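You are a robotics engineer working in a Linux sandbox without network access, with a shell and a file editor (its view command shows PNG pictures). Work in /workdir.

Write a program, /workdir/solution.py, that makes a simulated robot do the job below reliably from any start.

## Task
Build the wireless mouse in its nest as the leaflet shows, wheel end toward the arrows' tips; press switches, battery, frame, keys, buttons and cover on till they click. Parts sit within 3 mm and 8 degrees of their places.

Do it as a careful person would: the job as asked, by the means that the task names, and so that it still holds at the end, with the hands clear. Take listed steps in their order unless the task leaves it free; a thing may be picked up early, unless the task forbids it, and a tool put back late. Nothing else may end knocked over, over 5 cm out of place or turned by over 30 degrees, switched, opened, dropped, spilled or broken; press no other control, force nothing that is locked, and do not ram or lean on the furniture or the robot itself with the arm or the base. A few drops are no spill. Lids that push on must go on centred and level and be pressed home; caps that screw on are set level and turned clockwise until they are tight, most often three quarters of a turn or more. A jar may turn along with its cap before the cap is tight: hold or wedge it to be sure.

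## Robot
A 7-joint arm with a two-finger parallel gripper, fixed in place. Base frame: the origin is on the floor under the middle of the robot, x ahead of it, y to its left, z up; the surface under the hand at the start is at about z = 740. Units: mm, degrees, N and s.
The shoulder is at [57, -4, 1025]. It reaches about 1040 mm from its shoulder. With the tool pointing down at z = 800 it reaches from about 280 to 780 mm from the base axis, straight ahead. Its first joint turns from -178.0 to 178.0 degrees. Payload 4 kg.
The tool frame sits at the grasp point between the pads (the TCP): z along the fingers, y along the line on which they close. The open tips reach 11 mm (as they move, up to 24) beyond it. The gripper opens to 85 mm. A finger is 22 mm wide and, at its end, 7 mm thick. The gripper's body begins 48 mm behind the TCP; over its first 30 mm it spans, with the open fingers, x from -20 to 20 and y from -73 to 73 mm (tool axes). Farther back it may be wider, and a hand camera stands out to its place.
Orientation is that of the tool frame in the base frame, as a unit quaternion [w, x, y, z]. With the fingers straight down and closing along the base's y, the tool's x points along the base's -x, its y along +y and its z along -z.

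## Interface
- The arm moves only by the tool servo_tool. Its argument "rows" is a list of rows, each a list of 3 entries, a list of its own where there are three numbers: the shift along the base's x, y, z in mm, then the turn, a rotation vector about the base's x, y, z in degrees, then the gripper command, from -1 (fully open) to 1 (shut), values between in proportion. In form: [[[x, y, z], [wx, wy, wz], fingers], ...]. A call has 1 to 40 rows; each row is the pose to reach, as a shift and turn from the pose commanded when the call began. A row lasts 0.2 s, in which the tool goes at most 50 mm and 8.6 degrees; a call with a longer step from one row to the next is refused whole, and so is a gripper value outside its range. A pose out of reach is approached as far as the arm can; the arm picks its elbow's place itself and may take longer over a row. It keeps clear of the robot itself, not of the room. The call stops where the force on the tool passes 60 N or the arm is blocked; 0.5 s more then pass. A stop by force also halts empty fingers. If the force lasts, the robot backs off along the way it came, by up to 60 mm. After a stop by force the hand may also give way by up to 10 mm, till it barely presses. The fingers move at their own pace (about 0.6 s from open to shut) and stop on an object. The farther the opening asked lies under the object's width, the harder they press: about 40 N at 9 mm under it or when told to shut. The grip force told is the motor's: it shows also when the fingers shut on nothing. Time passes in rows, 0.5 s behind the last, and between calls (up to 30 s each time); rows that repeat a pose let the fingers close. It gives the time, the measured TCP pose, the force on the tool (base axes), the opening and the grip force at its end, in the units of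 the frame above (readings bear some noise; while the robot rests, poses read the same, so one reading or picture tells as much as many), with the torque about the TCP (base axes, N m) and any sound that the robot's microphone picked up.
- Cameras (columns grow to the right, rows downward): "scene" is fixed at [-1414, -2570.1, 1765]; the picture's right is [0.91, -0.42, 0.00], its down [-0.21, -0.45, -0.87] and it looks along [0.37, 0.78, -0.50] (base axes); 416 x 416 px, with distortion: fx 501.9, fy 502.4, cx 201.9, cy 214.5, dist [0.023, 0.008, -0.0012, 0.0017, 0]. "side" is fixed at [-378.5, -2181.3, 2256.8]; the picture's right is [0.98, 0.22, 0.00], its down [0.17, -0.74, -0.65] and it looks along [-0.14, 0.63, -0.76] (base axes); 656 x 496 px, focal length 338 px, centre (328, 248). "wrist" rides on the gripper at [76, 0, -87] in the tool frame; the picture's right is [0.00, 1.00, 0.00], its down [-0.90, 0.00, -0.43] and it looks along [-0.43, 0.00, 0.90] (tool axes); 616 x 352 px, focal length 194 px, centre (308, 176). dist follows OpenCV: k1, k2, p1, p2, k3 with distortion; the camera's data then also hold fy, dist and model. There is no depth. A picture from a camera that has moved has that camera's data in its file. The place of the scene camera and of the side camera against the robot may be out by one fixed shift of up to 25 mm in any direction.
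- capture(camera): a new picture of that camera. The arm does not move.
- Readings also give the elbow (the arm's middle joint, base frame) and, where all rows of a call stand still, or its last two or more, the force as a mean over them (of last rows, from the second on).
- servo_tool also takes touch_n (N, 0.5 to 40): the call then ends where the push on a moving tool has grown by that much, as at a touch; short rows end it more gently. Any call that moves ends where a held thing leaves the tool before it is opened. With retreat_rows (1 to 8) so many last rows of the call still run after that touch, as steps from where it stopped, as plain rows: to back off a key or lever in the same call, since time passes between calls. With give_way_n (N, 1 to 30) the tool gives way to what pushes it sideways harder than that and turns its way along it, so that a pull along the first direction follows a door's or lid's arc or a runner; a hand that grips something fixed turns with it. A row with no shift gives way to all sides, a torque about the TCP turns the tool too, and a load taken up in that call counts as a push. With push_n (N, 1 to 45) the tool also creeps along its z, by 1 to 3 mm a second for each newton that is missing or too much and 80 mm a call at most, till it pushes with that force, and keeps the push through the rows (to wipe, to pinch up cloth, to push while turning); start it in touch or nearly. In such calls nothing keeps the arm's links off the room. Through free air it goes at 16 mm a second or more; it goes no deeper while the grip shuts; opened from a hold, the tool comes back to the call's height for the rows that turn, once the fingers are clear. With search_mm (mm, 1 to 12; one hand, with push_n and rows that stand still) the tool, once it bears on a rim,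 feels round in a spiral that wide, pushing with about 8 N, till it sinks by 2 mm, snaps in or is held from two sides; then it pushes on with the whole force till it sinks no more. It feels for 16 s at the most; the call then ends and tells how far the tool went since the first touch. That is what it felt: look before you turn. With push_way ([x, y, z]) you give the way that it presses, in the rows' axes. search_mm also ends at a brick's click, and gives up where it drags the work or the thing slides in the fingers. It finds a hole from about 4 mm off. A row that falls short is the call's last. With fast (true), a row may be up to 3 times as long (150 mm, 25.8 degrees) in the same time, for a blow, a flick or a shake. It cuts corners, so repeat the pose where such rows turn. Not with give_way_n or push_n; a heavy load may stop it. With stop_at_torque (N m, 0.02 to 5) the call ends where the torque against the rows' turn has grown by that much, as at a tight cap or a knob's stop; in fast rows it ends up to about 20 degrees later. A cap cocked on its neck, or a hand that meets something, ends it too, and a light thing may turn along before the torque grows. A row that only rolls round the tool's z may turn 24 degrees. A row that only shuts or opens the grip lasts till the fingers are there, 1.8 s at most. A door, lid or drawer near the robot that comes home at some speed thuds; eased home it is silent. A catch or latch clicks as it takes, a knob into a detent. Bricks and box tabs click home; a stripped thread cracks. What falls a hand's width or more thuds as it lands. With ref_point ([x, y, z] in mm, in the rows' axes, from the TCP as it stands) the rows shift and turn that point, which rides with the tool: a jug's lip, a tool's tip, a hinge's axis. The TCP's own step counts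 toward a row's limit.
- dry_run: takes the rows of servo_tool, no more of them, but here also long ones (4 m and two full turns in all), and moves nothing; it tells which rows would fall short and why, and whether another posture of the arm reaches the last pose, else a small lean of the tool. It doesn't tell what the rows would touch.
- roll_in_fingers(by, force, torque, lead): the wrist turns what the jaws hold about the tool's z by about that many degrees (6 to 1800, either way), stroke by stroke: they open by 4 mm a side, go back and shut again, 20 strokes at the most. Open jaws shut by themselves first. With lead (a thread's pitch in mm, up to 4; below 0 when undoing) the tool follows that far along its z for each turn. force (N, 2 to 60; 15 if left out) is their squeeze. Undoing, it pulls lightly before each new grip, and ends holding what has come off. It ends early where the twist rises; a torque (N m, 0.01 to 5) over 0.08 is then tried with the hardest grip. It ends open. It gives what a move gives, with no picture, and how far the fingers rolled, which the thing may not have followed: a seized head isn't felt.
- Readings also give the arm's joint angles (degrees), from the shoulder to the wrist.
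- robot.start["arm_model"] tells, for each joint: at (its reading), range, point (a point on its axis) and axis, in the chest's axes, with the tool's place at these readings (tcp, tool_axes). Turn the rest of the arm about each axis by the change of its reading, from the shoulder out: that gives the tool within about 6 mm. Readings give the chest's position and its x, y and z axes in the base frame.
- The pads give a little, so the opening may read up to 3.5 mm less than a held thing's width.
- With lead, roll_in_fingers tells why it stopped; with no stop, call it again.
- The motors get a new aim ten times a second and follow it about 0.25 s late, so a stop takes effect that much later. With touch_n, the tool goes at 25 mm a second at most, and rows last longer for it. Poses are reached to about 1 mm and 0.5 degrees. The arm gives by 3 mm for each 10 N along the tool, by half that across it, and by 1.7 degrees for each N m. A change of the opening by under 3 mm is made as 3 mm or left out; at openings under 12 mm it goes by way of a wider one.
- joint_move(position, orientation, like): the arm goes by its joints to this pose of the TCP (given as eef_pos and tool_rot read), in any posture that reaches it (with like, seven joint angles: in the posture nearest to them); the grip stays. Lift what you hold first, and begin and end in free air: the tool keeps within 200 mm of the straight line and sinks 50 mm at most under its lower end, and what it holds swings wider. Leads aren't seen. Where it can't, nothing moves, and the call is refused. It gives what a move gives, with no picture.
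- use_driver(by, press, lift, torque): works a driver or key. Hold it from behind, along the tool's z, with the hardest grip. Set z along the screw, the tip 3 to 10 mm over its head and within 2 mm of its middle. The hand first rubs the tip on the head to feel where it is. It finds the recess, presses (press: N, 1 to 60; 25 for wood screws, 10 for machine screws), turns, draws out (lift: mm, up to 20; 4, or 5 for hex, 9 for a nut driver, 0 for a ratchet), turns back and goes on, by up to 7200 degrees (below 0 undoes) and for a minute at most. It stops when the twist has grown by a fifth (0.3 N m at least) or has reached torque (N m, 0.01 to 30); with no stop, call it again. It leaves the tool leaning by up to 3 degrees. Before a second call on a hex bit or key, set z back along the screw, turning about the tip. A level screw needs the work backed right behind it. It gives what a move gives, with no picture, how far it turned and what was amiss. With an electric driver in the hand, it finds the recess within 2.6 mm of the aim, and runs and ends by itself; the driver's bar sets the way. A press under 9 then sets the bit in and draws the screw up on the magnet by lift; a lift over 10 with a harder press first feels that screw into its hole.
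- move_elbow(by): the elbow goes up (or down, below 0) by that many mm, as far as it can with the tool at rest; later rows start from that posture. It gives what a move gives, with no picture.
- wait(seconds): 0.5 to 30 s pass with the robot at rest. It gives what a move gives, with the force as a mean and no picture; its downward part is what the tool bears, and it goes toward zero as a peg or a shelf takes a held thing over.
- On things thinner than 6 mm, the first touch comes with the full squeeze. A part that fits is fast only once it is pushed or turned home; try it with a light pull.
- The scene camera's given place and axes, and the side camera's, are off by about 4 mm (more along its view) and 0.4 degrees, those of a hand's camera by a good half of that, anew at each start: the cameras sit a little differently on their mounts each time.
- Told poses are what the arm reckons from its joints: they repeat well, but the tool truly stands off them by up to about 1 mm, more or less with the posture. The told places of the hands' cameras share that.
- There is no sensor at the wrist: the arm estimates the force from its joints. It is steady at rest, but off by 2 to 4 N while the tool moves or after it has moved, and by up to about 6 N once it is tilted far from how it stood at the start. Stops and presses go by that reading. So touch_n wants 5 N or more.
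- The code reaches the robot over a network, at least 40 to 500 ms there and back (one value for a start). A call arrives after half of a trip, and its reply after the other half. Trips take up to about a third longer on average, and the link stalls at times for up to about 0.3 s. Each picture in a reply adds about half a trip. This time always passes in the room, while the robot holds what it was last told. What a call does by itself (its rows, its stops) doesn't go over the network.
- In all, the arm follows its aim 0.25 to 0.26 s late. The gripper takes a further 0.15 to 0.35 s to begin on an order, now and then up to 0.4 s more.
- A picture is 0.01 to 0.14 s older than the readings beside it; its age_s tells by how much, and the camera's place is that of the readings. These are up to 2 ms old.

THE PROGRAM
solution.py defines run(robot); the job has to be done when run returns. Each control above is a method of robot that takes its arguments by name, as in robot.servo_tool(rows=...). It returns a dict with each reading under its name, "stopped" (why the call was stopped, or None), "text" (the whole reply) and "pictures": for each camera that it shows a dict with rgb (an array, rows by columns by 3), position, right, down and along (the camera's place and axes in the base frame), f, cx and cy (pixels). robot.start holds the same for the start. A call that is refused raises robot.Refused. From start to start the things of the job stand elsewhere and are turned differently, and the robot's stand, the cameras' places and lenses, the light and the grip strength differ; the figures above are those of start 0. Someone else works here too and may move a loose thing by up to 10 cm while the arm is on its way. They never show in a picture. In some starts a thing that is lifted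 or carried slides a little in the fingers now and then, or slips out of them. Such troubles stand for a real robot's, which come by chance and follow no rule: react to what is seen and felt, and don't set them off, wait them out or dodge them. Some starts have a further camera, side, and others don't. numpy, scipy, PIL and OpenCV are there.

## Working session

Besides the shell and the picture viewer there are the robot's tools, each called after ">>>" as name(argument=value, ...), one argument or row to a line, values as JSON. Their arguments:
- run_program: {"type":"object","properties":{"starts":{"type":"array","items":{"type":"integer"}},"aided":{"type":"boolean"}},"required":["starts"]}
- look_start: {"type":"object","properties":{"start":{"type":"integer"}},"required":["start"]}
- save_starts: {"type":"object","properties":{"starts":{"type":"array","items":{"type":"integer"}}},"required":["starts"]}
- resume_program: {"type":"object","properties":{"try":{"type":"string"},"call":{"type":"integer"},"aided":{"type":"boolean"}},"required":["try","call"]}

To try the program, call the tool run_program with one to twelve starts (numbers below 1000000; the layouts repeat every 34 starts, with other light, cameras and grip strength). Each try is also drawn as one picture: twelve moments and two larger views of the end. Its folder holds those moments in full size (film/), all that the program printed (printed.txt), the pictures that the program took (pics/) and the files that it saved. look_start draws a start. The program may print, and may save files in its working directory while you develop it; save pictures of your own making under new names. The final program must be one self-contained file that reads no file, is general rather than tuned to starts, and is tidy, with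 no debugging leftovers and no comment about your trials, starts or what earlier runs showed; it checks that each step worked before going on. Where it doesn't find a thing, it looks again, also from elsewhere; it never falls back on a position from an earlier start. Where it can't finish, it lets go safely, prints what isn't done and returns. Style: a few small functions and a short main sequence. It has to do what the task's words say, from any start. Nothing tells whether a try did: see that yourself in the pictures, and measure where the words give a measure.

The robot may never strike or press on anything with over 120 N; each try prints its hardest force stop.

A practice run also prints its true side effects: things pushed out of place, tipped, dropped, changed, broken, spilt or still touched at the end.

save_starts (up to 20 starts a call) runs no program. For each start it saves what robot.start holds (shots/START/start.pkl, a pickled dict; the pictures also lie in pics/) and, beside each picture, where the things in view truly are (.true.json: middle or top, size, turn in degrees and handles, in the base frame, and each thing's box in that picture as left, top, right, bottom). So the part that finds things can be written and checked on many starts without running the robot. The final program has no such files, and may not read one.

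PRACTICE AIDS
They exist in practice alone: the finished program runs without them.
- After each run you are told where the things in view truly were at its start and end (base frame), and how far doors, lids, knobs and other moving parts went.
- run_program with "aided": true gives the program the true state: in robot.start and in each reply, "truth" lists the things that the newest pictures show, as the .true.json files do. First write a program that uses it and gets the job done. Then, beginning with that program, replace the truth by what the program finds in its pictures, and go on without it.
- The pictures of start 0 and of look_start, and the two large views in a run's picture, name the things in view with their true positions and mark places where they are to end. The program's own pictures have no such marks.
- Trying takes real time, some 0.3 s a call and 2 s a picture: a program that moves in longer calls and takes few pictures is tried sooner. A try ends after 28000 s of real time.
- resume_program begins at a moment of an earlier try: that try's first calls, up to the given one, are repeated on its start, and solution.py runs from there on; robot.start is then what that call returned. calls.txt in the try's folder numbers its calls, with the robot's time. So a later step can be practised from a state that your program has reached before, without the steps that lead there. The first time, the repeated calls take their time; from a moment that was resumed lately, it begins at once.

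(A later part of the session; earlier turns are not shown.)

```bash
cd /workdir && ls && wc -l src/*.py && cat mk.sh
```

```text
P5.pkl
P5b.pkl
P5c.pkl
P5d.pkl
P5e.pkl
bak
base_lib.py
c1.py
c10.py
c11.py
c12.py
c13.py
c2.py
c3.py
c4.py
c5.py
c6.py
c7.py
c8.py
c9.py
d1.py
ed.py
ld.py
m1.py
m2.py
m3.py
m4.py
m5.py
mk.sh
o.sh
off.py
pics
rl.py
runs
s.py
shots
show_true.py
solution.py
src
start0
t1.py
t10.py
t2.py
t3.py
t4.py
t5.py
t6.py
t7.py
t8.py
t9.py
tl.py
v
vt.py
   68 src/a_geo.py
   89 src/b_shapes.py
  161 src/c_view.py
  125 src/d_parts.py
   51 src/dev.py
  154 src/e_arm.py
  144 src/f_bench.py
  262 src/g_handle.py
  151 src/h_fit.py
   22 src/x_dyn.py
   19 src/x_grip.py
   18 src/x_probe.py
   15 src/x_search.py
   70 src/x_survey.py
   22 src/x_top.py
 1371 total
#!/bin/bash
# R="016_start5,160" ./mk.sh [extra.py] : R makes the program replay that try's first calls (for resume_program)
cd /workdir; cat src/[a-k]_*.py $@ src/dev.py > solution.py
[ -n "$R" ] && echo "RESUME = ('${R%,*}', ${R#*,})" >> solution.py
python -c "import solution"
```

```bash
cd /workdir && cat src/a_geo.py src/b_shapes.py src/c_view.py
```

```text
"""Builds the wireless mouse in its nest, guided by the hand camera."""
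import functools
import itertools

import cv2
import numpy as np
from scipy.spatial import ConvexHull
from scipy.spatial.transform import Rotation


class Trouble(Exception):
    """A step did not work."""


class Missing(Exception):
    """A part can't be had."""


class Slip(Trouble):
    """The held part has fallen."""


# ---------------------------------------------------------------- poses (4 x 4, mm and degrees)

def shift(x=0.0, y=0.0, z=0.0):
    T = np.eye(4)
    T[:3, 3] = x, y, z
    return T


def turn(x=0.0, y=0.0, z=0.0):
    """The turn with this rotation vector."""
    T = np.eye(4)
    T[:3, :3] = cv2.Rodrigues(np.radians([x, y, z]))[0]
    return T


def at(x, y, z, yaw=0.0):
    return shift(x, y, z) @ turn(z=yaw)


def hand(x, y, z, heading, lean=0.0):
    """A tool pose with the camera's side toward heading and the fingers leaning that way."""
    return at(x, y, z, heading) @ turn(y=-lean) @ turn(x=180)


inv = np.linalg.inv


def apply(T, points):
    return np.asarray(points, float) @ T[:3, :3].T + T[:3, 3]


def rotvec(T):
    return Rotation.from_matrix(T[:3, :3]).as_rotvec(degrees=True)


def wrap(angle):
    return (angle + 180) % 360 - 180


def bearing(v):
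    return np.degrees(np.arctan2(v[1], v[0]))


def apart(A, B):
    """Level distance between two poses."""
    return np.linalg.norm(A[:2, 3] - B[:2, 3])


# ---------------------------------------------------------------- shapes

SIDES = (-1, 1)


def rect(x, y, width, length):
    return np.array([[-1, -1], [1, -1], [1, 1], [-1, 1]]) * [width / 2, length / 2] + [x, y]


def disc(x, y, radius, corners=16):
    angles = np.arange(corners) * 2 * np.pi / corners
    return np.c_[np.cos(angles), np.sin(angles)] * radius + [x, y]


def both_sides(half):
    half = np.array(half, float)
    return np.r_[half, half[::-1] * [-1, 1, 1][:half.shape[1]]]


def level(outline, *heights):
    """The outline's corners at each of these heights."""
    return np.vstack([np.c_[outline, np.full(len(outline), z)] for z in heights])


def box(x, y, width, length, foot, top):
    return level(rect(x, y, width, length), foot, top)


class Shape:
    """A thing as the camera sees it, made of convex solids and flat marks.

    Sharp solids show all their edges and smooth ones their outline; hollow ones hide nothing, blocks only hide.
    """

    def __init__(self, sharp=(), smooth=(), hollow=(), blocks=(), marks=()):
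        self.corners = np.vstack([*sharp, *smooth, *hollow, *blocks, *marks])
        self.hulls = [ConvexHull(solid) for solid in [*sharp, *smooth, *blocks]]
        drawn = [*enumerate(self.hulls[:len(sharp) + len(smooth)]), *((-1, ConvexHull(solid)) for solid in hollow)]
        up = np.array([0.0, 0.0, 1.0])
        edges = [(a, b, up, -up, False, -1) for mark in marks for a, b in zip(mark, np.roll(mark, 1, 0))]
        for k, hull in drawn:
            for (face, j), other in np.ndenumerate(hull.neighbors):
                n1, n2 = hull.equations[[face, other], :3]
                if other > face and n1 @ n2 < 0.99999:
                    ends = hull.points[np.delete(hull.simplices[face], j)]
                    edges.append((*ends, n1, n2, 0 <= k < len(sharp) and n1 @ n2 < 0.7, k))
        samples = []
        for a, b, *rest in edges:
            length = np.linalg.norm(b - a)
            count = int(length / 1.3) + 1
            samples += [(a + (b - a) * (i + 0.5) / count, (b - a) / length, *rest) for i in range(count)]
        self.points, self.ways, self.n1, self.n2, self.sharp, self.owner = map(np.array, zip(*samples))

    def hides(self, points, eye, owner=-1):
        """Which of these points are hidden from the eye by the shape."""
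        rays = eye - points
        hidden = np.zeros(len(points), bool)
        for k, hull in enumerate(self.hulls):
            height = points @ hull.equations[:, :3].T + hull.equations[:, 3] + 0.02
            slope = rays @ hull.equations[:, :3].T + 1e-9
            enter = np.where(slope < 0, -height / slope, 0).max(1)
            leave = np.where(slope > 0, -height / slope, 1).min(1)
            hidden |= (leave > np.maximum(enter, 0)) & (owner != k)
        return hidden

    def edges(self, eye):
        """Points on the edges that show from the eye, and the edges' directions."""
        front1, front2 = (((eye - self.points) * n).sum(1) > 0 for n in (self.n1, self.n2))
        shown = np.flatnonzero((front1 != front2) | (front1 & self.sharp))
        shown = shown[~self.hides(self.points[shown], eye, self.owner[shown])]
        return self.points[shown], self.ways[shown]


def tip_depth(gap):
    """How far the finger tips reach beyond the TCP at this opening."""
    return np.sqrt(57.15 ** 2 - (gap / 2 - 5.6) ** 2) - 32.75


def finger_shape(gap):
    """The gripper in the tool frame; its marks are the pads' edges that stand out against the table."""
    tip, half = tip_depth(gap), gap / 2
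    pads = [box(0, s * (half + 3.5), 21.4, 7, tip - 37.5, tip) for s in SIDES]
    links = [box(0, s * (half + 11), 17, 8, tip - 45, tip - 8) for s in SIDES]
    knuckles = [box(0, s * (half + 34), 39, 70, -70, tip - 46) for s in SIDES]
    edges = np.array([[(-10.7, half, tip - 35), (-10.7, half, tip)], [(-10.7, half, tip), (10.7, half, tip)],
                      [(10.7, half + 7, tip - 8), (10.7, half + 7, tip - 2)]])
    return Shape(blocks=pads + links + knuckles + [box(0, 0, 42, 150, -70, -46)], marks=[*edges, *edges * [1, -1, 1]])


# ---------------------------------------------------------------- pictures

MOUNT = shift(75.7, 0, -87) @ turn(y=-25.5) @ turn(z=90)    # the hand camera's nominal place on the tool
MAT = np.array([0.45, 1.0, 0.78])                           # the table's green; colours are scaled to it


def covered(size, clouds, margin):
    """A mask of the picture's border and of the convex hulls of these clouds of pixels, widened by a margin."""
    mask = np.zeros(size, np.uint8)
    for pixels in clouds:
        cv2.fillConvexPoly(mask, cv2.convexHull(np.rint(pixels).astype(np.int32)), 1)
    return cv2.dilate(mask, np.ones((2 * margin + 1,) * 2), borderValue=1) > 0


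class View:
    """A picture of the hand camera, with the poses of the tool and the camera."""

    def __init__(self, picture, tool, mount, gap, held=None):
        self.rgb = picture["rgb"].astype(np.float32)
        self.light = (self.rgb / 255) ** 2.2
        self.focal, self.centre = picture["f"], np.array([picture["cx"], picture["cy"]]) - 0.5
        self.size = np.array(self.rgb.shape[1::-1])
        self.tool, self.camera, self.fingers = tool, tool @ mount, finger_shape(gap)
        soft = cv2.GaussianBlur(self.rgb, (0, 0), 0.6) + 4
        red, green, blue = soft[..., 0] / soft[..., 1], soft[..., 1], soft[..., 2] / soft[..., 1]
        mat = (red < 0.7) & (blue > 0.6) & (blue < 1) & (green > 45)
        self.colour = soft * MAT / (np.median(soft[mat], 0) if mat.any() else 110 * MAT)
        self.tint = self.colour[..., ::2] / self.colour[..., 1:2]
        self.thing = np.linalg.norm(self.tint - MAT[::2], axis=2) > 0.17
        solids = [hull.points for hull in self.fingers.hulls] + ([] if held is None else [held])
        self.open = ~covered(green.shape, [self.project(apply(tool, points)) for points in solids], 3)

    def project(self, points, camera=None):
        local = apply(inv(self.camera if camera is None else camera), points)
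        return local[..., :2] / np.maximum(local[..., 2:], 1) * self.focal + self.centre

    def ground(self, pixels, z):
        """Where the rays through these pixels meet the level z."""
        rays = np.c_[(pixels - self.centre) / self.focal, np.ones(len(pixels))] @ self.camera[:3, :3].T
        eye = self.camera[:3, 3]
        return eye + rays * (z - eye[2]) / np.minimum(rays[:, 2:], -0.05)

    def pixels(self, points):
        return np.moveaxis(np.clip(np.rint(self.project(points)), 0, self.size - 1).astype(int), -1, 0)

    def read(self, layer, points):
        """A layer's values where these points show."""
        u, v = self.pixels(points)
        return layer[v, u]

    def signs(self, u, v, z):
        """The length and width of a patch of pixels at the level z, and its hue, vividness and brightness."""
        width, length = np.sqrt(12 * np.abs(np.linalg.eigvalsh(np.cov(self.ground(np.c_[u, v], z)[:, :2].T))))
        vivid = np.linalg.norm(self.tint[v, u] - MAT[::2], axis=1)
        red, green, blue = self.colour[v, u][vivid >= np.median(vivid)].mean(0)
        tint = np.array([red, blue]) / green - MAT[::2]
        return np.array([length, width, bearing(tint), np.linalg.norm(tint), green])

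    def blobs(self, z):
        """The middles and signs of the things that show whole on the mat."""
        _, labels, stats, _ = cv2.connectedComponentsWithStats((self.thing | ~self.open).astype(np.uint8))
        for label in 1 + np.flatnonzero((stats[1:, 4] >= 6) & (stats[1:, 4] < 20000)):
            v, u = np.nonzero(labels == label)
            middle = self.ground(np.c_[u, v], z).mean(0)
            if self.open[v, u].all() and self.slant(middle) < 1.25:
                yield middle, self.signs(u, v, z)

    def slant(self, points):
        """The tangent of the angle between straight down and the line of sight to these points."""
        rays = points - self.camera[:3, 3]
        return np.linalg.norm(rays[..., :2], axis=-1) / -rays[..., 2]

    def edginess(self):
        """How much of an edge there is at each pixel, for eight directions of the edge."""
        down, right = np.gradient(cv2.GaussianBlur(self.rgb, (0, 0), 0.8), axis=(0, 1))
        angles = np.arange(8) * np.pi / 8
        rise = np.array([np.linalg.norm(down * np.cos(a) - right * np.sin(a), axis=2) for a in angles], np.float32)
        rise = np.maximum(rise - 1.3 * np.roll(rise, 4, 0) - 1, 0) * self.open
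        return rise / (rise + 5)

    def agreement(self, shape, pose, shifts):
        """How well the shape's edges lie on the picture's, in this pose moved by each of the shifts."""
        points, ways = shape.edges(apply(inv(pose), self.camera[:3, 3]))
        points, ahead = (apply(pose, p[::len(p) // 70 + 1]) for p in (points, points + ways))
        direction = np.rint(bearing((self.project(ahead) - self.project(points)).T) / 22.5).astype(int) % 8
        u, v = self.pixels(points + shifts)
        return self.edginess[direction, v, u].mean(1)

    def match(self, shape, pose, others, reach):
        """Pairs a shape's edges with the picture's: (points, pixels found, normals, strengths)."""
        eye = self.camera[:3, 3]
        points, ways = shape.edges(apply(inv(pose), eye))
        for other, place in [*others, (self.fingers, self.tool)]:
            if other is not shape or place is not pose:
                shown = ~other.hides(apply(inv(place) @ pose, points), apply(inv(place), eye))
                points, ways = points[shown], ways[shown]
        pixels = self.project(apply(pose, points))
        along = self.project(apply(pose, points + ways)) - pixels
        scale = np.linalg.norm(along, axis=1)
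        keep = (pixels > 4).all(1) & (pixels < self.size - 5).all(1) & (scale > 0.25 * np.median(np.r_[scale, 0]))
        points, pixels, along = points[keep], pixels[keep], along[keep] / scale[keep, None]
        if not keep.any():
            return points, pixels, along, np.zeros(0)
        normals = along[:, ::-1] * [-1, 1]
        steps = np.arange(-reach - 1, reach + 1.01, 0.25)
        lines = pixels[:, None] + steps[:, None] * normals[:, None]
        profile = sum(cv2.remap(self.light, (lines + s * along[:, None]).astype(np.float32), None, cv2.INTER_CUBIC)
                      for s in (-0.6, 0, 0.6)) / 3
        rise = np.linalg.norm(profile[:, 4:] - profile[:, :-4], axis=2)
        before, here, after, steps = rise[:, :-2], rise[:, 1:-1], rise[:, 2:], steps[3:-3]
        merit = (here >= before) * (here > after) * here ** 0.35 * np.exp(-0.5 * (steps / (0.6 * reach)) ** 2)
        best = np.arange(len(merit)), merit.argmax(1)
        a, b, c = before[best], here[best], after[best]
        offset = steps[best[1]] + np.clip(0.125 * (a - c) / np.minimum(a - 2 * b + c, -1e-9), -0.2, 0.2)
        grey = 255 * np.maximum(profile.mean((1, 2)), 0.003) ** (1 / 2.2)
        contrast = b * 116 * (grey / 255) ** -1.2
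        strength = np.clip((contrast - 3) / (6 + 0.1 * grey), 0, 1) * (merit[best] > 0)
        return points, pixels + offset[:, None] * normals, normals, strength


def align(scene, spread, reaches):
    """Finds the values that lay the models' edges on the pictures', and tells which share of them fits.

    scene(values) lists (view, camera, shape, pose, other bodies); spread is how far each value may be off zero.
    """
    values, spread = np.zeros(len(spread)), np.array(spread, float)
    for reach in reaches:
        pairs = []
        for view, camera, shape, pose, others in scene(values):
            view.camera = camera
            pairs.append(view.match(shape, pose, others, reach))

        def misfit(trial):
            return np.concatenate([((view.project(apply(pose, points), camera) - found) * normals).sum(1)
                                   for (view, camera, _, pose, _), (points, found, normals, _) in zip(scene(trial), pairs)])

        first, strength = misfit(values), np.concatenate([pair[3] for pair in pairs])
        slopes = np.stack([(misfit(values + nudge) - first) / 0.01 for nudge in 0.01 * np.eye(len(values))], 1)
        step = np.zeros(len(values))
        for _ in range(6):
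            weighted = slopes.T * strength / (1 + ((first + slopes @ step) / (0.3 * reach)) ** 2)
            step = -np.linalg.solve(weighted @ slopes + np.diag(spread ** -2), weighted @ first + values / spread ** 2)
        values = values + step
    return values, np.sum(strength * np.exp(-((first + slopes @ step) / 0.6) ** 2)) / max(len(strength), 10)


def nudged(pose, values, axes=np.eye(4)):
    """The pose, shifted along and turned about these axes through its own origin."""
    frame = axes.copy()
    frame[:3, 3] = pose[:3, 3]
    return frame @ shift(*values[:3]) @ turn(*values[3:6]) @ inv(frame) @ pose


def fit(shape, pose, views, spread, others=(), axes=np.eye(4), reaches=(3, 2, 1.5, 1.25)):
    """The pose near the given one at which the shape fits the pictures, and how well (0 to 1)."""
    values, score = align(lambda v: [(view, view.camera, shape, nudged(pose, v, axes), others) for view in views],
                          spread, reaches)
    return nudged(pose, values, axes), score
```

```bash
cd /workdir && cat src/d_parts.py src/e_arm.py
```

```text
# ---------------------------------------------------------------- the parts (x right, y to the wheel end, z from the foot)

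def inset(outline, by):
    sides = np.roll(outline, -1, 0) - outline
    inward = sides[:, ::-1] * [-1, 1] / np.linalg.norm(sides, axis=1)[:, None]
    before = np.roll(inward, 1, 0)
    return outline + by * (inward + before) / (1 + (inward * before).sum(1))[:, None]


def grip(x, y, z, heading, width, lean=0.0):
    """A hold on a part: the pose of the middle of the finger tips, and the part's width there."""
    return hand(x, y, z, heading, lean), width


class Part:
    """signs: ranges of its blob's length, width, hue, vividness and brightness on the table.

    hold: the grip for fitting it; others: further grips, for moving it on the table.
    comes: the turn and the height at which it is laid out; falls: the turns by which it may lie besides.
    turns: the turns about z after which it is the same.
    spot: for a box with a white spot on its top, how far to the sides of the middle the spot has ended,
    and the turns after which the box differs by that spot alone.
    """

    def __init__(self, name, shape, signs, hold, others, comes=((), 0), falls=(), turns=(0,), spot=None):
        self.name, self.shape, self.signs = name, shape, np.reshape(signs, (5, 2))
        self.hold, self.others, self.turns, self.spot = hold, others, turns, spot
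        self.size = np.ptp(shape.corners, axis=0)
        self.middle = shape.corners.min(0) + self.size / 2
        self.rests = []
        for angles, height in [comes, *((angles, 0) for angles in falls)]:
            middle, corners = apply(turn(*angles), self.middle), apply(turn(*angles), shape.corners)
            self.rests.append(shift(*-middle[:2], height - corners[:, 2].min()) @ turn(*angles))

    def resembles(self, signs):
        return np.all((self.signs[:, 0] <= signs) & (signs <= self.signs[:, 1]))


OUTLINE = both_sides([[7.6, -57], [16.6, -53], [23.6, -46.3], [27.7, -35.2], [29, -18.2], [28.65, 0], [27.9, 20],
                      [26.9, 37], [23.1, 47.4], [17.5, 54], [7.9, 56.3]])
NEST = Shape(marks=[level(rect(0, 0, 103.1, 154.9), 0)]
             + [level([[s * 41 - 6, 24], [s * 41 + 6, 24], [s * 41, 44.1]], 0) for s in SIDES])
POCKETS = [(0, -3.7, 20.6, 14.8, 5.4), (0, -21.5, 36.6, 13.9, 7.1)] + [(x, -37.1, 10.8, 10.6, 7.3) for x in (-14, 0, 14)]
BOTTOM = Part(
    "bottom",
    Shape(hollow=[np.r_[level(OUTLINE, 0, 7), level(inset(OUTLINE, 2.5), 10.4)]],
          sharp=[box(s * 16.45, 24.3, 2.3, 33.9, 2.4, 7.8) for s in SIDES] + [box(s * 8, 33.3, 5.5, 7.4, 2.4, 18) for s in SIDES],
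          marks=[level(rect(x, y, w + 2.2, l + 2.2), top) for x, y, w, l, top in POCKETS]),
    [96, 125, 48, 66, 15, 40, 0.3, 0.55, 0, 0.76], grip(0, -5, 1.5, 90, 57.6), [grip(0, 33.3, 9, 0, 7.4)])
LENS = Part(
    "lens", Shape(sharp=[box(0, 0, 19.9, 13.8, 0, 3.6), box(0, 0, 9.7, 7.4, 3.6, 12.5)]),
    [12, 29, 9, 23, 15, 40, 0.25, 0.55, 0.95, 3], grip(0, 0, 6.8, 0, 7.4),
    [grip(0, 0, 0.8, 0, 13.8), grip(0, 0, 0.8, 90, 19.9)], falls=[(110,), (0, 120), (180,)], turns=(0, 180))
BOARD = Part(
    "board",
    Shape(sharp=[box(-13.45, -5, 10.8, 13.8, 1.6, 9.2), box(14.55, -5, 6.9, 12, 1.6, 6.8)],
          smooth=[box(x, y, 8.25, 15.07, 1.6, 3.7) for x, y in ((-16.4, 17), (16.4, 17), (0, -5))],
          marks=[level(both_sides([[19.5, -27], [21, -25.5], [21, 26.8], [11.2, 26.8], [11.2, 3.4]]), 1.2),
                 level(rect(0, -19, 12.4, 10), 1.6)] + [level(disc(s * 16.4, -21, 1.8, 8), 1.6) for s in SIDES]),
    [62, 84, 55, 72, 0, 22, 0.3, 0.6, 0.7, 3], grip(-17, -5, 5, 0, 13.8), 
    [grip(-13.45, -5, 4.5, 0, 13.8), grip(-13.45, -8, 4.5, 90, 10.8)], comes=((), 12), falls=[()])
SWITCH = Part(
    "switch", Shape(sharp=[box(0, 0, 5.9, 12.6, 0, 7)]),
    [6, 24, 5, 18, -6, 14, 0.6, 3, 0, 3], grip(0, 0, 2.6, 0, 12.6), [grip(0, 0, 1, 90, 5.9)],
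    comes=((0, 90), 0), falls=[(), (90,)], turns=(0, 180), spot=(2.7, [(0, 180)]))
WHEEL = Part(
    "wheel", Shape(smooth=[apply(turn(y=90), level(disc(0, 0, radius, 24), -half, half)) for radius, half in ((12.9, 3.4), (1.5, 9))]),
    [16, 62, 10, 52, -20, 25, 0.3, 0.7, 0.3, 3], grip(0, 0, 4.5, 90, 6.8), [grip(0, 0, -2, 0, 25.8)],
    comes=((), 5.7), falls=[(), (0, 64)], turns=(0, 180))
WEIGHT = Part(
    "weight", Shape(sharp=[level(disc(0, 0, 4.8, 20), 0, 13.8)]),
    [8, 28, 8, 17, -70, -22, 0.3, 1, 0, 3], grip(3, 0, 8.7, 0, 9.8), [grip(0, 0, 4, 0, 9.8)],
    falls=[(0, 90)], turns=range(0, 360, 30))
BATTERY = Part(
    "battery", Shape(smooth=[box(0, 0, 35.2, 12.6, 0, 12.5)], marks=[level(rect(0, 0, 22.1, 8.1), 12.5)]),
    [12, 50, 11, 32, 50, 100, 0.4, 1.3, 0, 3], grip(0, 0, 8.8, 90, 35.2), [grip(0, 0, 2, 0, 12.6)],
    falls=[(180,), (0, 90)], turns=(0, 180), spot=(5.3, [(90,), (180,), (270,)]))
FRAME = Part(
    "frame",
    Shape(smooth=[level(OUTLINE, 0, 11.6), level(both_sides([[18.6, 51], [17.5, 54], [7.9, 56.3]]), 8.6, 15.4)],
          sharp=[box(0, 7.5, 10, 23.5, 11.6, 15)],
          marks=[level(both_sides([[12.5, -43.4], [15.7, -42.1], [16.9, -39], [16.9, -15.7], [15.7, -12.6], [12.5, -11.3]]), 11.6),
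                 level(rect(0, 33.4, 9.3, 28.2), 11.6)]),
    [98, 128, 54, 70, 15, 40, 0.3, 0.55, 0.7, 1.4], grip(0, -3, 2, 90, 57.6), [grip(0, -50.2, 2, 0, 13.6)])
KEY = Part(
    "key", Shape(sharp=[box(0, 0, 6.7, 8.6, 0, 15.1)]),
    [7, 27, 6, 20, -22, -6, 0.45, 1.6, 0, 3], grip(0, -5.5, 8, 90, 6.7), [grip(0, 0, 3, 0, 8.6)],
    comes=((0, 90), 0), falls=[(), (90,)], turns=(0, 180), spot=(2.7, [(0, 180)]))
BUTTON_TOP = np.array([[11.8, -27.8, 15.8], [10.3, -14.8, 15.3], [11.8, -0.6, 10], [11.5, 15, 6.5], [11.5, 27.8, 3],
                       [-4.2, 27.4, 3.8], [-7.3, 24.2, 3.4], [-9.7, 14.8, 3.1], [-10.6, -6.1, 3.9], [-11.45, -27.9, 5.2],
                       [-0.4, -27.8, 12.3]])
LEFT, RIGHT = (Part(
    name, Shape(smooth=[np.r_[BUTTON_TOP, BUTTON_TOP * [1, 1, 0]] * [s, 1, 1]]),
    [49, 74, 18, 38, 12, 40, 0.3, 0.55, 1.3, 4], grip(0, 0, 0, 0, 55.6), [grip(0, -10, 0.8, 90, 22.6)])
    for name, s in (("left button", 1), ("right button", -1)))
COVER = Part(
    "cover",
    Shape(smooth=[np.r_[level(both_sides([[7.55, -26.2], [16.3, -22.4], [22.8, -15.8], [27.5, -4], [29.1, 12.4], [28.6, 26.5]]), 0, 5.1),
                        both_sides([[4, 26.2, 16.5], [12.2, 26.2, 14.9], [21.8, 26.2, 10.8], [4, 10, 16.6], [13, 10, 14.5],
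                                    [21, 10, 10.5], [4, -3, 14.5], [13, -3, 12.5], [7.2, -15.4, 11.5]])]]),
    [49, 70, 45, 60, 15, 40, 0.3, 0.55, 1.2, 4], grip(0, 13, 0.8, 90, 58), [grip(0, 0, 0.8, 0, 52.7)])
PARTS = [BOTTOM, LENS, BOARD, SWITCH, WHEEL, WEIGHT, BATTERY, FRAME, KEY, LEFT, RIGHT, COVER]


def upright(pose):
    return pose[2, 2] > 0.95


def search(part, rests, views, point, radius):
    """Tries the part in these rests all about a point of the table; gives the best pose, and how well it fits."""
    grid = np.stack(np.meshgrid(*[np.arange(-radius, radius + 0.1, 1.5)] * 2, [0]), -1).reshape(-1, 1, 3)
    grid = grid[np.linalg.norm(grid[:, 0], axis=1) <= radius]
    guesses = []
    for rest in rests:
        poses = [at(*point, yaw) @ rest for yaw in np.linspace(0, 360, int(1.3 * part.size.max()) + 12, endpoint=False)]
        merits = np.array([sum(view.agreement(part.shape, pose, grid) for view in views) for pose in poses])
        best = merits.max(1)
        peaks = [k for k in np.argsort(-best) if best[k] >= np.take(best, [k - 1, k + 1], mode="wrap").max()]
        guesses += [shift(*grid[merits[k].argmax(), 0]) @ poses[k] for k in peaks[:4]]
    return max((fit(part.shape, guess, views, ON_TABLE) for guess in guesses), key=lambda found: found[1])


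ON_TABLE = [3, 3, 0.01, 0.01, 0.01, 8]


# ---------------------------------------------------------------- the arm

def told_pose(reading):
    pose = shift(*reading["eef_pos"])
    pose[:3, :3] = Rotation.from_quat(np.roll(reading["tool_rot"], -1)).as_matrix()
    return pose


def told_camera(picture):
    pose = shift(*picture["position"])
    pose[:3, :3] = Rotation.from_matrix(np.stack([picture[k] for k in ("right", "down", "along")], 1)).as_matrix()
    return pose


def raised(pose, by):
    return shift(z=by) @ pose


class Arm:
    """Moves the tool by way of (radius, bearing, height, twist, lean) about the first joint, and takes pictures."""

    def __init__(self, robot):
        self.robot, self.reading = robot, robot.start
        model = robot.start["arm_model"]
        joints = np.array(model["point"]) + robot.start["chest position"]
        self.shoulder = np.r_[joints[0, :2], joints[1, 2]]
        self.span = np.linalg.norm(joints[3] - joints[1]) + np.linalg.norm(joints[5] - joints[3])
        self.hand_length = np.linalg.norm(np.subtract(model["tcp"], model["point"][5]))
        self.aim, self.twist, self.fingers = self.tool, 0.0, -1.0
        self.mount, self.offsets, self.clicked = MOUNT, [], False
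        self.part, self.held = None, None       # what the fingers hold, and its pose in the tool frame

    @property
    def tool(self):
        return told_pose(self.reading)

    @property
    def gap(self):
        return self.reading["finger_gap"]

    def polar(self, pose):
        out = pose[:2, 3] - self.shoulder[:2]
        heading = bearing([-pose[1, 1], pose[0, 1]])
        lean = rotvec(turn(x=180) @ turn(z=-heading) @ pose)
        return np.array([np.linalg.norm(out), bearing(out), pose[2, 3], wrap(heading - bearing(out)), *lean])

    def unpolar(self, radius, angle, z, twist=0.0, *lean):
        return at(*self.shoulder[:2], 0, angle) @ at(radius, 0, z, twist) @ turn(x=180) @ turn(*lean)

    def reaches(self, pose):
        wrist, out = apply(pose, [0, 0, -self.hand_length]) - self.shoulder, pose[:2, 3] - self.shoulder[:2]
        return wrist[:2] @ out > 250 * np.linalg.norm(out) and 290 < np.linalg.norm(wrist) < self.span - 12

    def path(self, poses, pace=45.0):
        """Even steps from the present aim through these poses, each with its twist."""
        here, steps = self.polar(self.aim), []
        here[3] = self.twist + wrap(here[3] - self.twist)
        for pose in poses:
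            there = self.polar(pose)
            if abs(wrap(there[3] - here[3])) < 15:
                there[3] = here[3] + wrap(there[3] - here[3])
            change = there - here
            length = np.linalg.norm([change[0], np.radians(change[1]) * max(here[0], there[0]), change[2]])
            count = int(max(length / pace, np.hypot(change[1] + change[3], np.linalg.norm(change[4:])) / 7.5)) + 1
            steps += [(self.unpolar(*point), point[3]) for point in np.linspace(here, there, count + 1)[1:]]
            here = there
        return steps

    def take_note(self, reading):
        """Keeps a call's reading; tells why the call stopped, if it did."""
        self.reading = reading
        self.clicked |= "snap" in str(reading.get("heard"))
        if reading["stopped"]:
            self.aim = self.tool
        if self.part and ("left the tool" in str(reading["stopped"]) or self.gap < 2):
            self.part = self.held = None
            raise Slip("it slipped out of the fingers")
        return reading["stopped"]

    def servo(self, steps, **options):
        """One call along these steps; tells why it stopped, if it did."""
        rows = [[(pose - self.aim)[:3, 3].tolist(), rotvec(pose @ inv(self.aim)).tolist(), self.fingers] for pose, _ in steps]
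        self.aim, self.twist = steps[-1]
        stopped = self.take_note(self.robot.servo_tool(rows=rows, **options))
        miss = np.r_[(self.tool - self.aim)[:3, 3], rotvec(self.tool @ inv(self.aim))]
        if np.linalg.norm(miss) < 3:
            self.aim = nudged(self.aim, 0.25 * miss)
        if (stopped and not options) or (np.linalg.norm(miss) > 3 and not options.get("touch_n") and len(steps) > 3) or extra(self.reading): log("    servo", list(options.values()), miss[:3], (self.reading["stopped"] or "")[:45], self.reading["wrist_force"], self.gap, extra(self.reading) or "")
        return stopped

    def go(self, *poses, pace=45.0):
        """Moves through free air and comes to rest."""
        for way in (poses, poses[-1:]):
            steps = self.path(way, pace)
            for first in range(0, len(steps), 20):
                some = steps[first:first + 20]
                if self.servo(some + some[-1:] * 2):
                    raise Trouble(self.reading["stopped"])
            if np.linalg.norm((self.tool - poses[-1])[:3, 3]) < 3.5:
                return
            self.aim = self.tool
        raise Trouble("the arm fell short")

    def feel(self, pose, force, pace=1.0):
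        """Moves slowly toward the pose; tells whether it met something on the way."""
        pace = max(pace, np.linalg.norm((pose - self.aim)[:3, 3]) / 36)
        steps = self.path([pose], pace)
        return bool(self.servo(steps + steps[-1:] * 2, touch_n=force))

    def land(self, pose):
        """Comes to rest right on the pose: the joints stick, so it may take a few approaches."""
        for _ in range(5):
            self.go(pose, pace=6)
            if apart(self.tool, pose) < 0.35:
                break
            self.go(raised(pose, 4))

    def open(self, gap):
        self.fingers = float(np.clip(1 - gap / 42.5, -1, 1))
        self.servo([(self.aim, self.twist)] * 3)

    def swing(self, pose):
        """Goes to a pose well over the table by the joints, ending with the elbow up and the wrist unrolled."""
        _, angle, _, twist, _, lean, _ = self.polar(pose)
        for _ in range(3):
            try:
                stopped = self.take_note(self.robot.joint_move(
                    position=pose[:3, 3].tolist(), like=[angle, 35, 0, 105, 0, 45 - 1.9 * lean, twist],
                    orientation=np.roll(Rotation.from_matrix(pose[:3, :3]).as_quat(), 1).tolist()))
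            except self.robot.Refused:
                log("    NOTE swing refused")
                self.go(raised(self.aim, 45))
                continue
            self.aim, self.twist = self.tool, twist
            if stopped:
                raise Trouble(stopped)
            return
        self.go(pose)

    def raise_elbow(self):
        if abs(self.reading["joint angles"][2]) > 45 and abs(self.polar(self.aim)[5]) < 20:
            was = self.reading["joint angles"]
            self.take_note(self.robot.move_elbow(by=300))
            log("    elbow", was, self.reading["joint angles"], (self.tool - self.aim)[:3, 3])

    def view(self, picture=None):
        """A new view. The camera's told pose is finer than the tool's, but has an offset of its own."""
        picture = picture or self.robot.capture(camera="wrist")["pictures"]["wrist"]
        tool = told_camera(picture) @ inv(MOUNT)
        self.offsets.append((tool - self.tool)[:3, 3])
        held = apply(self.held, self.part.shape.corners) if self.part else None
        return View(picture, shift(*-np.median(self.offsets, 0)) @ tool, self.mount, self.gap, held)
```

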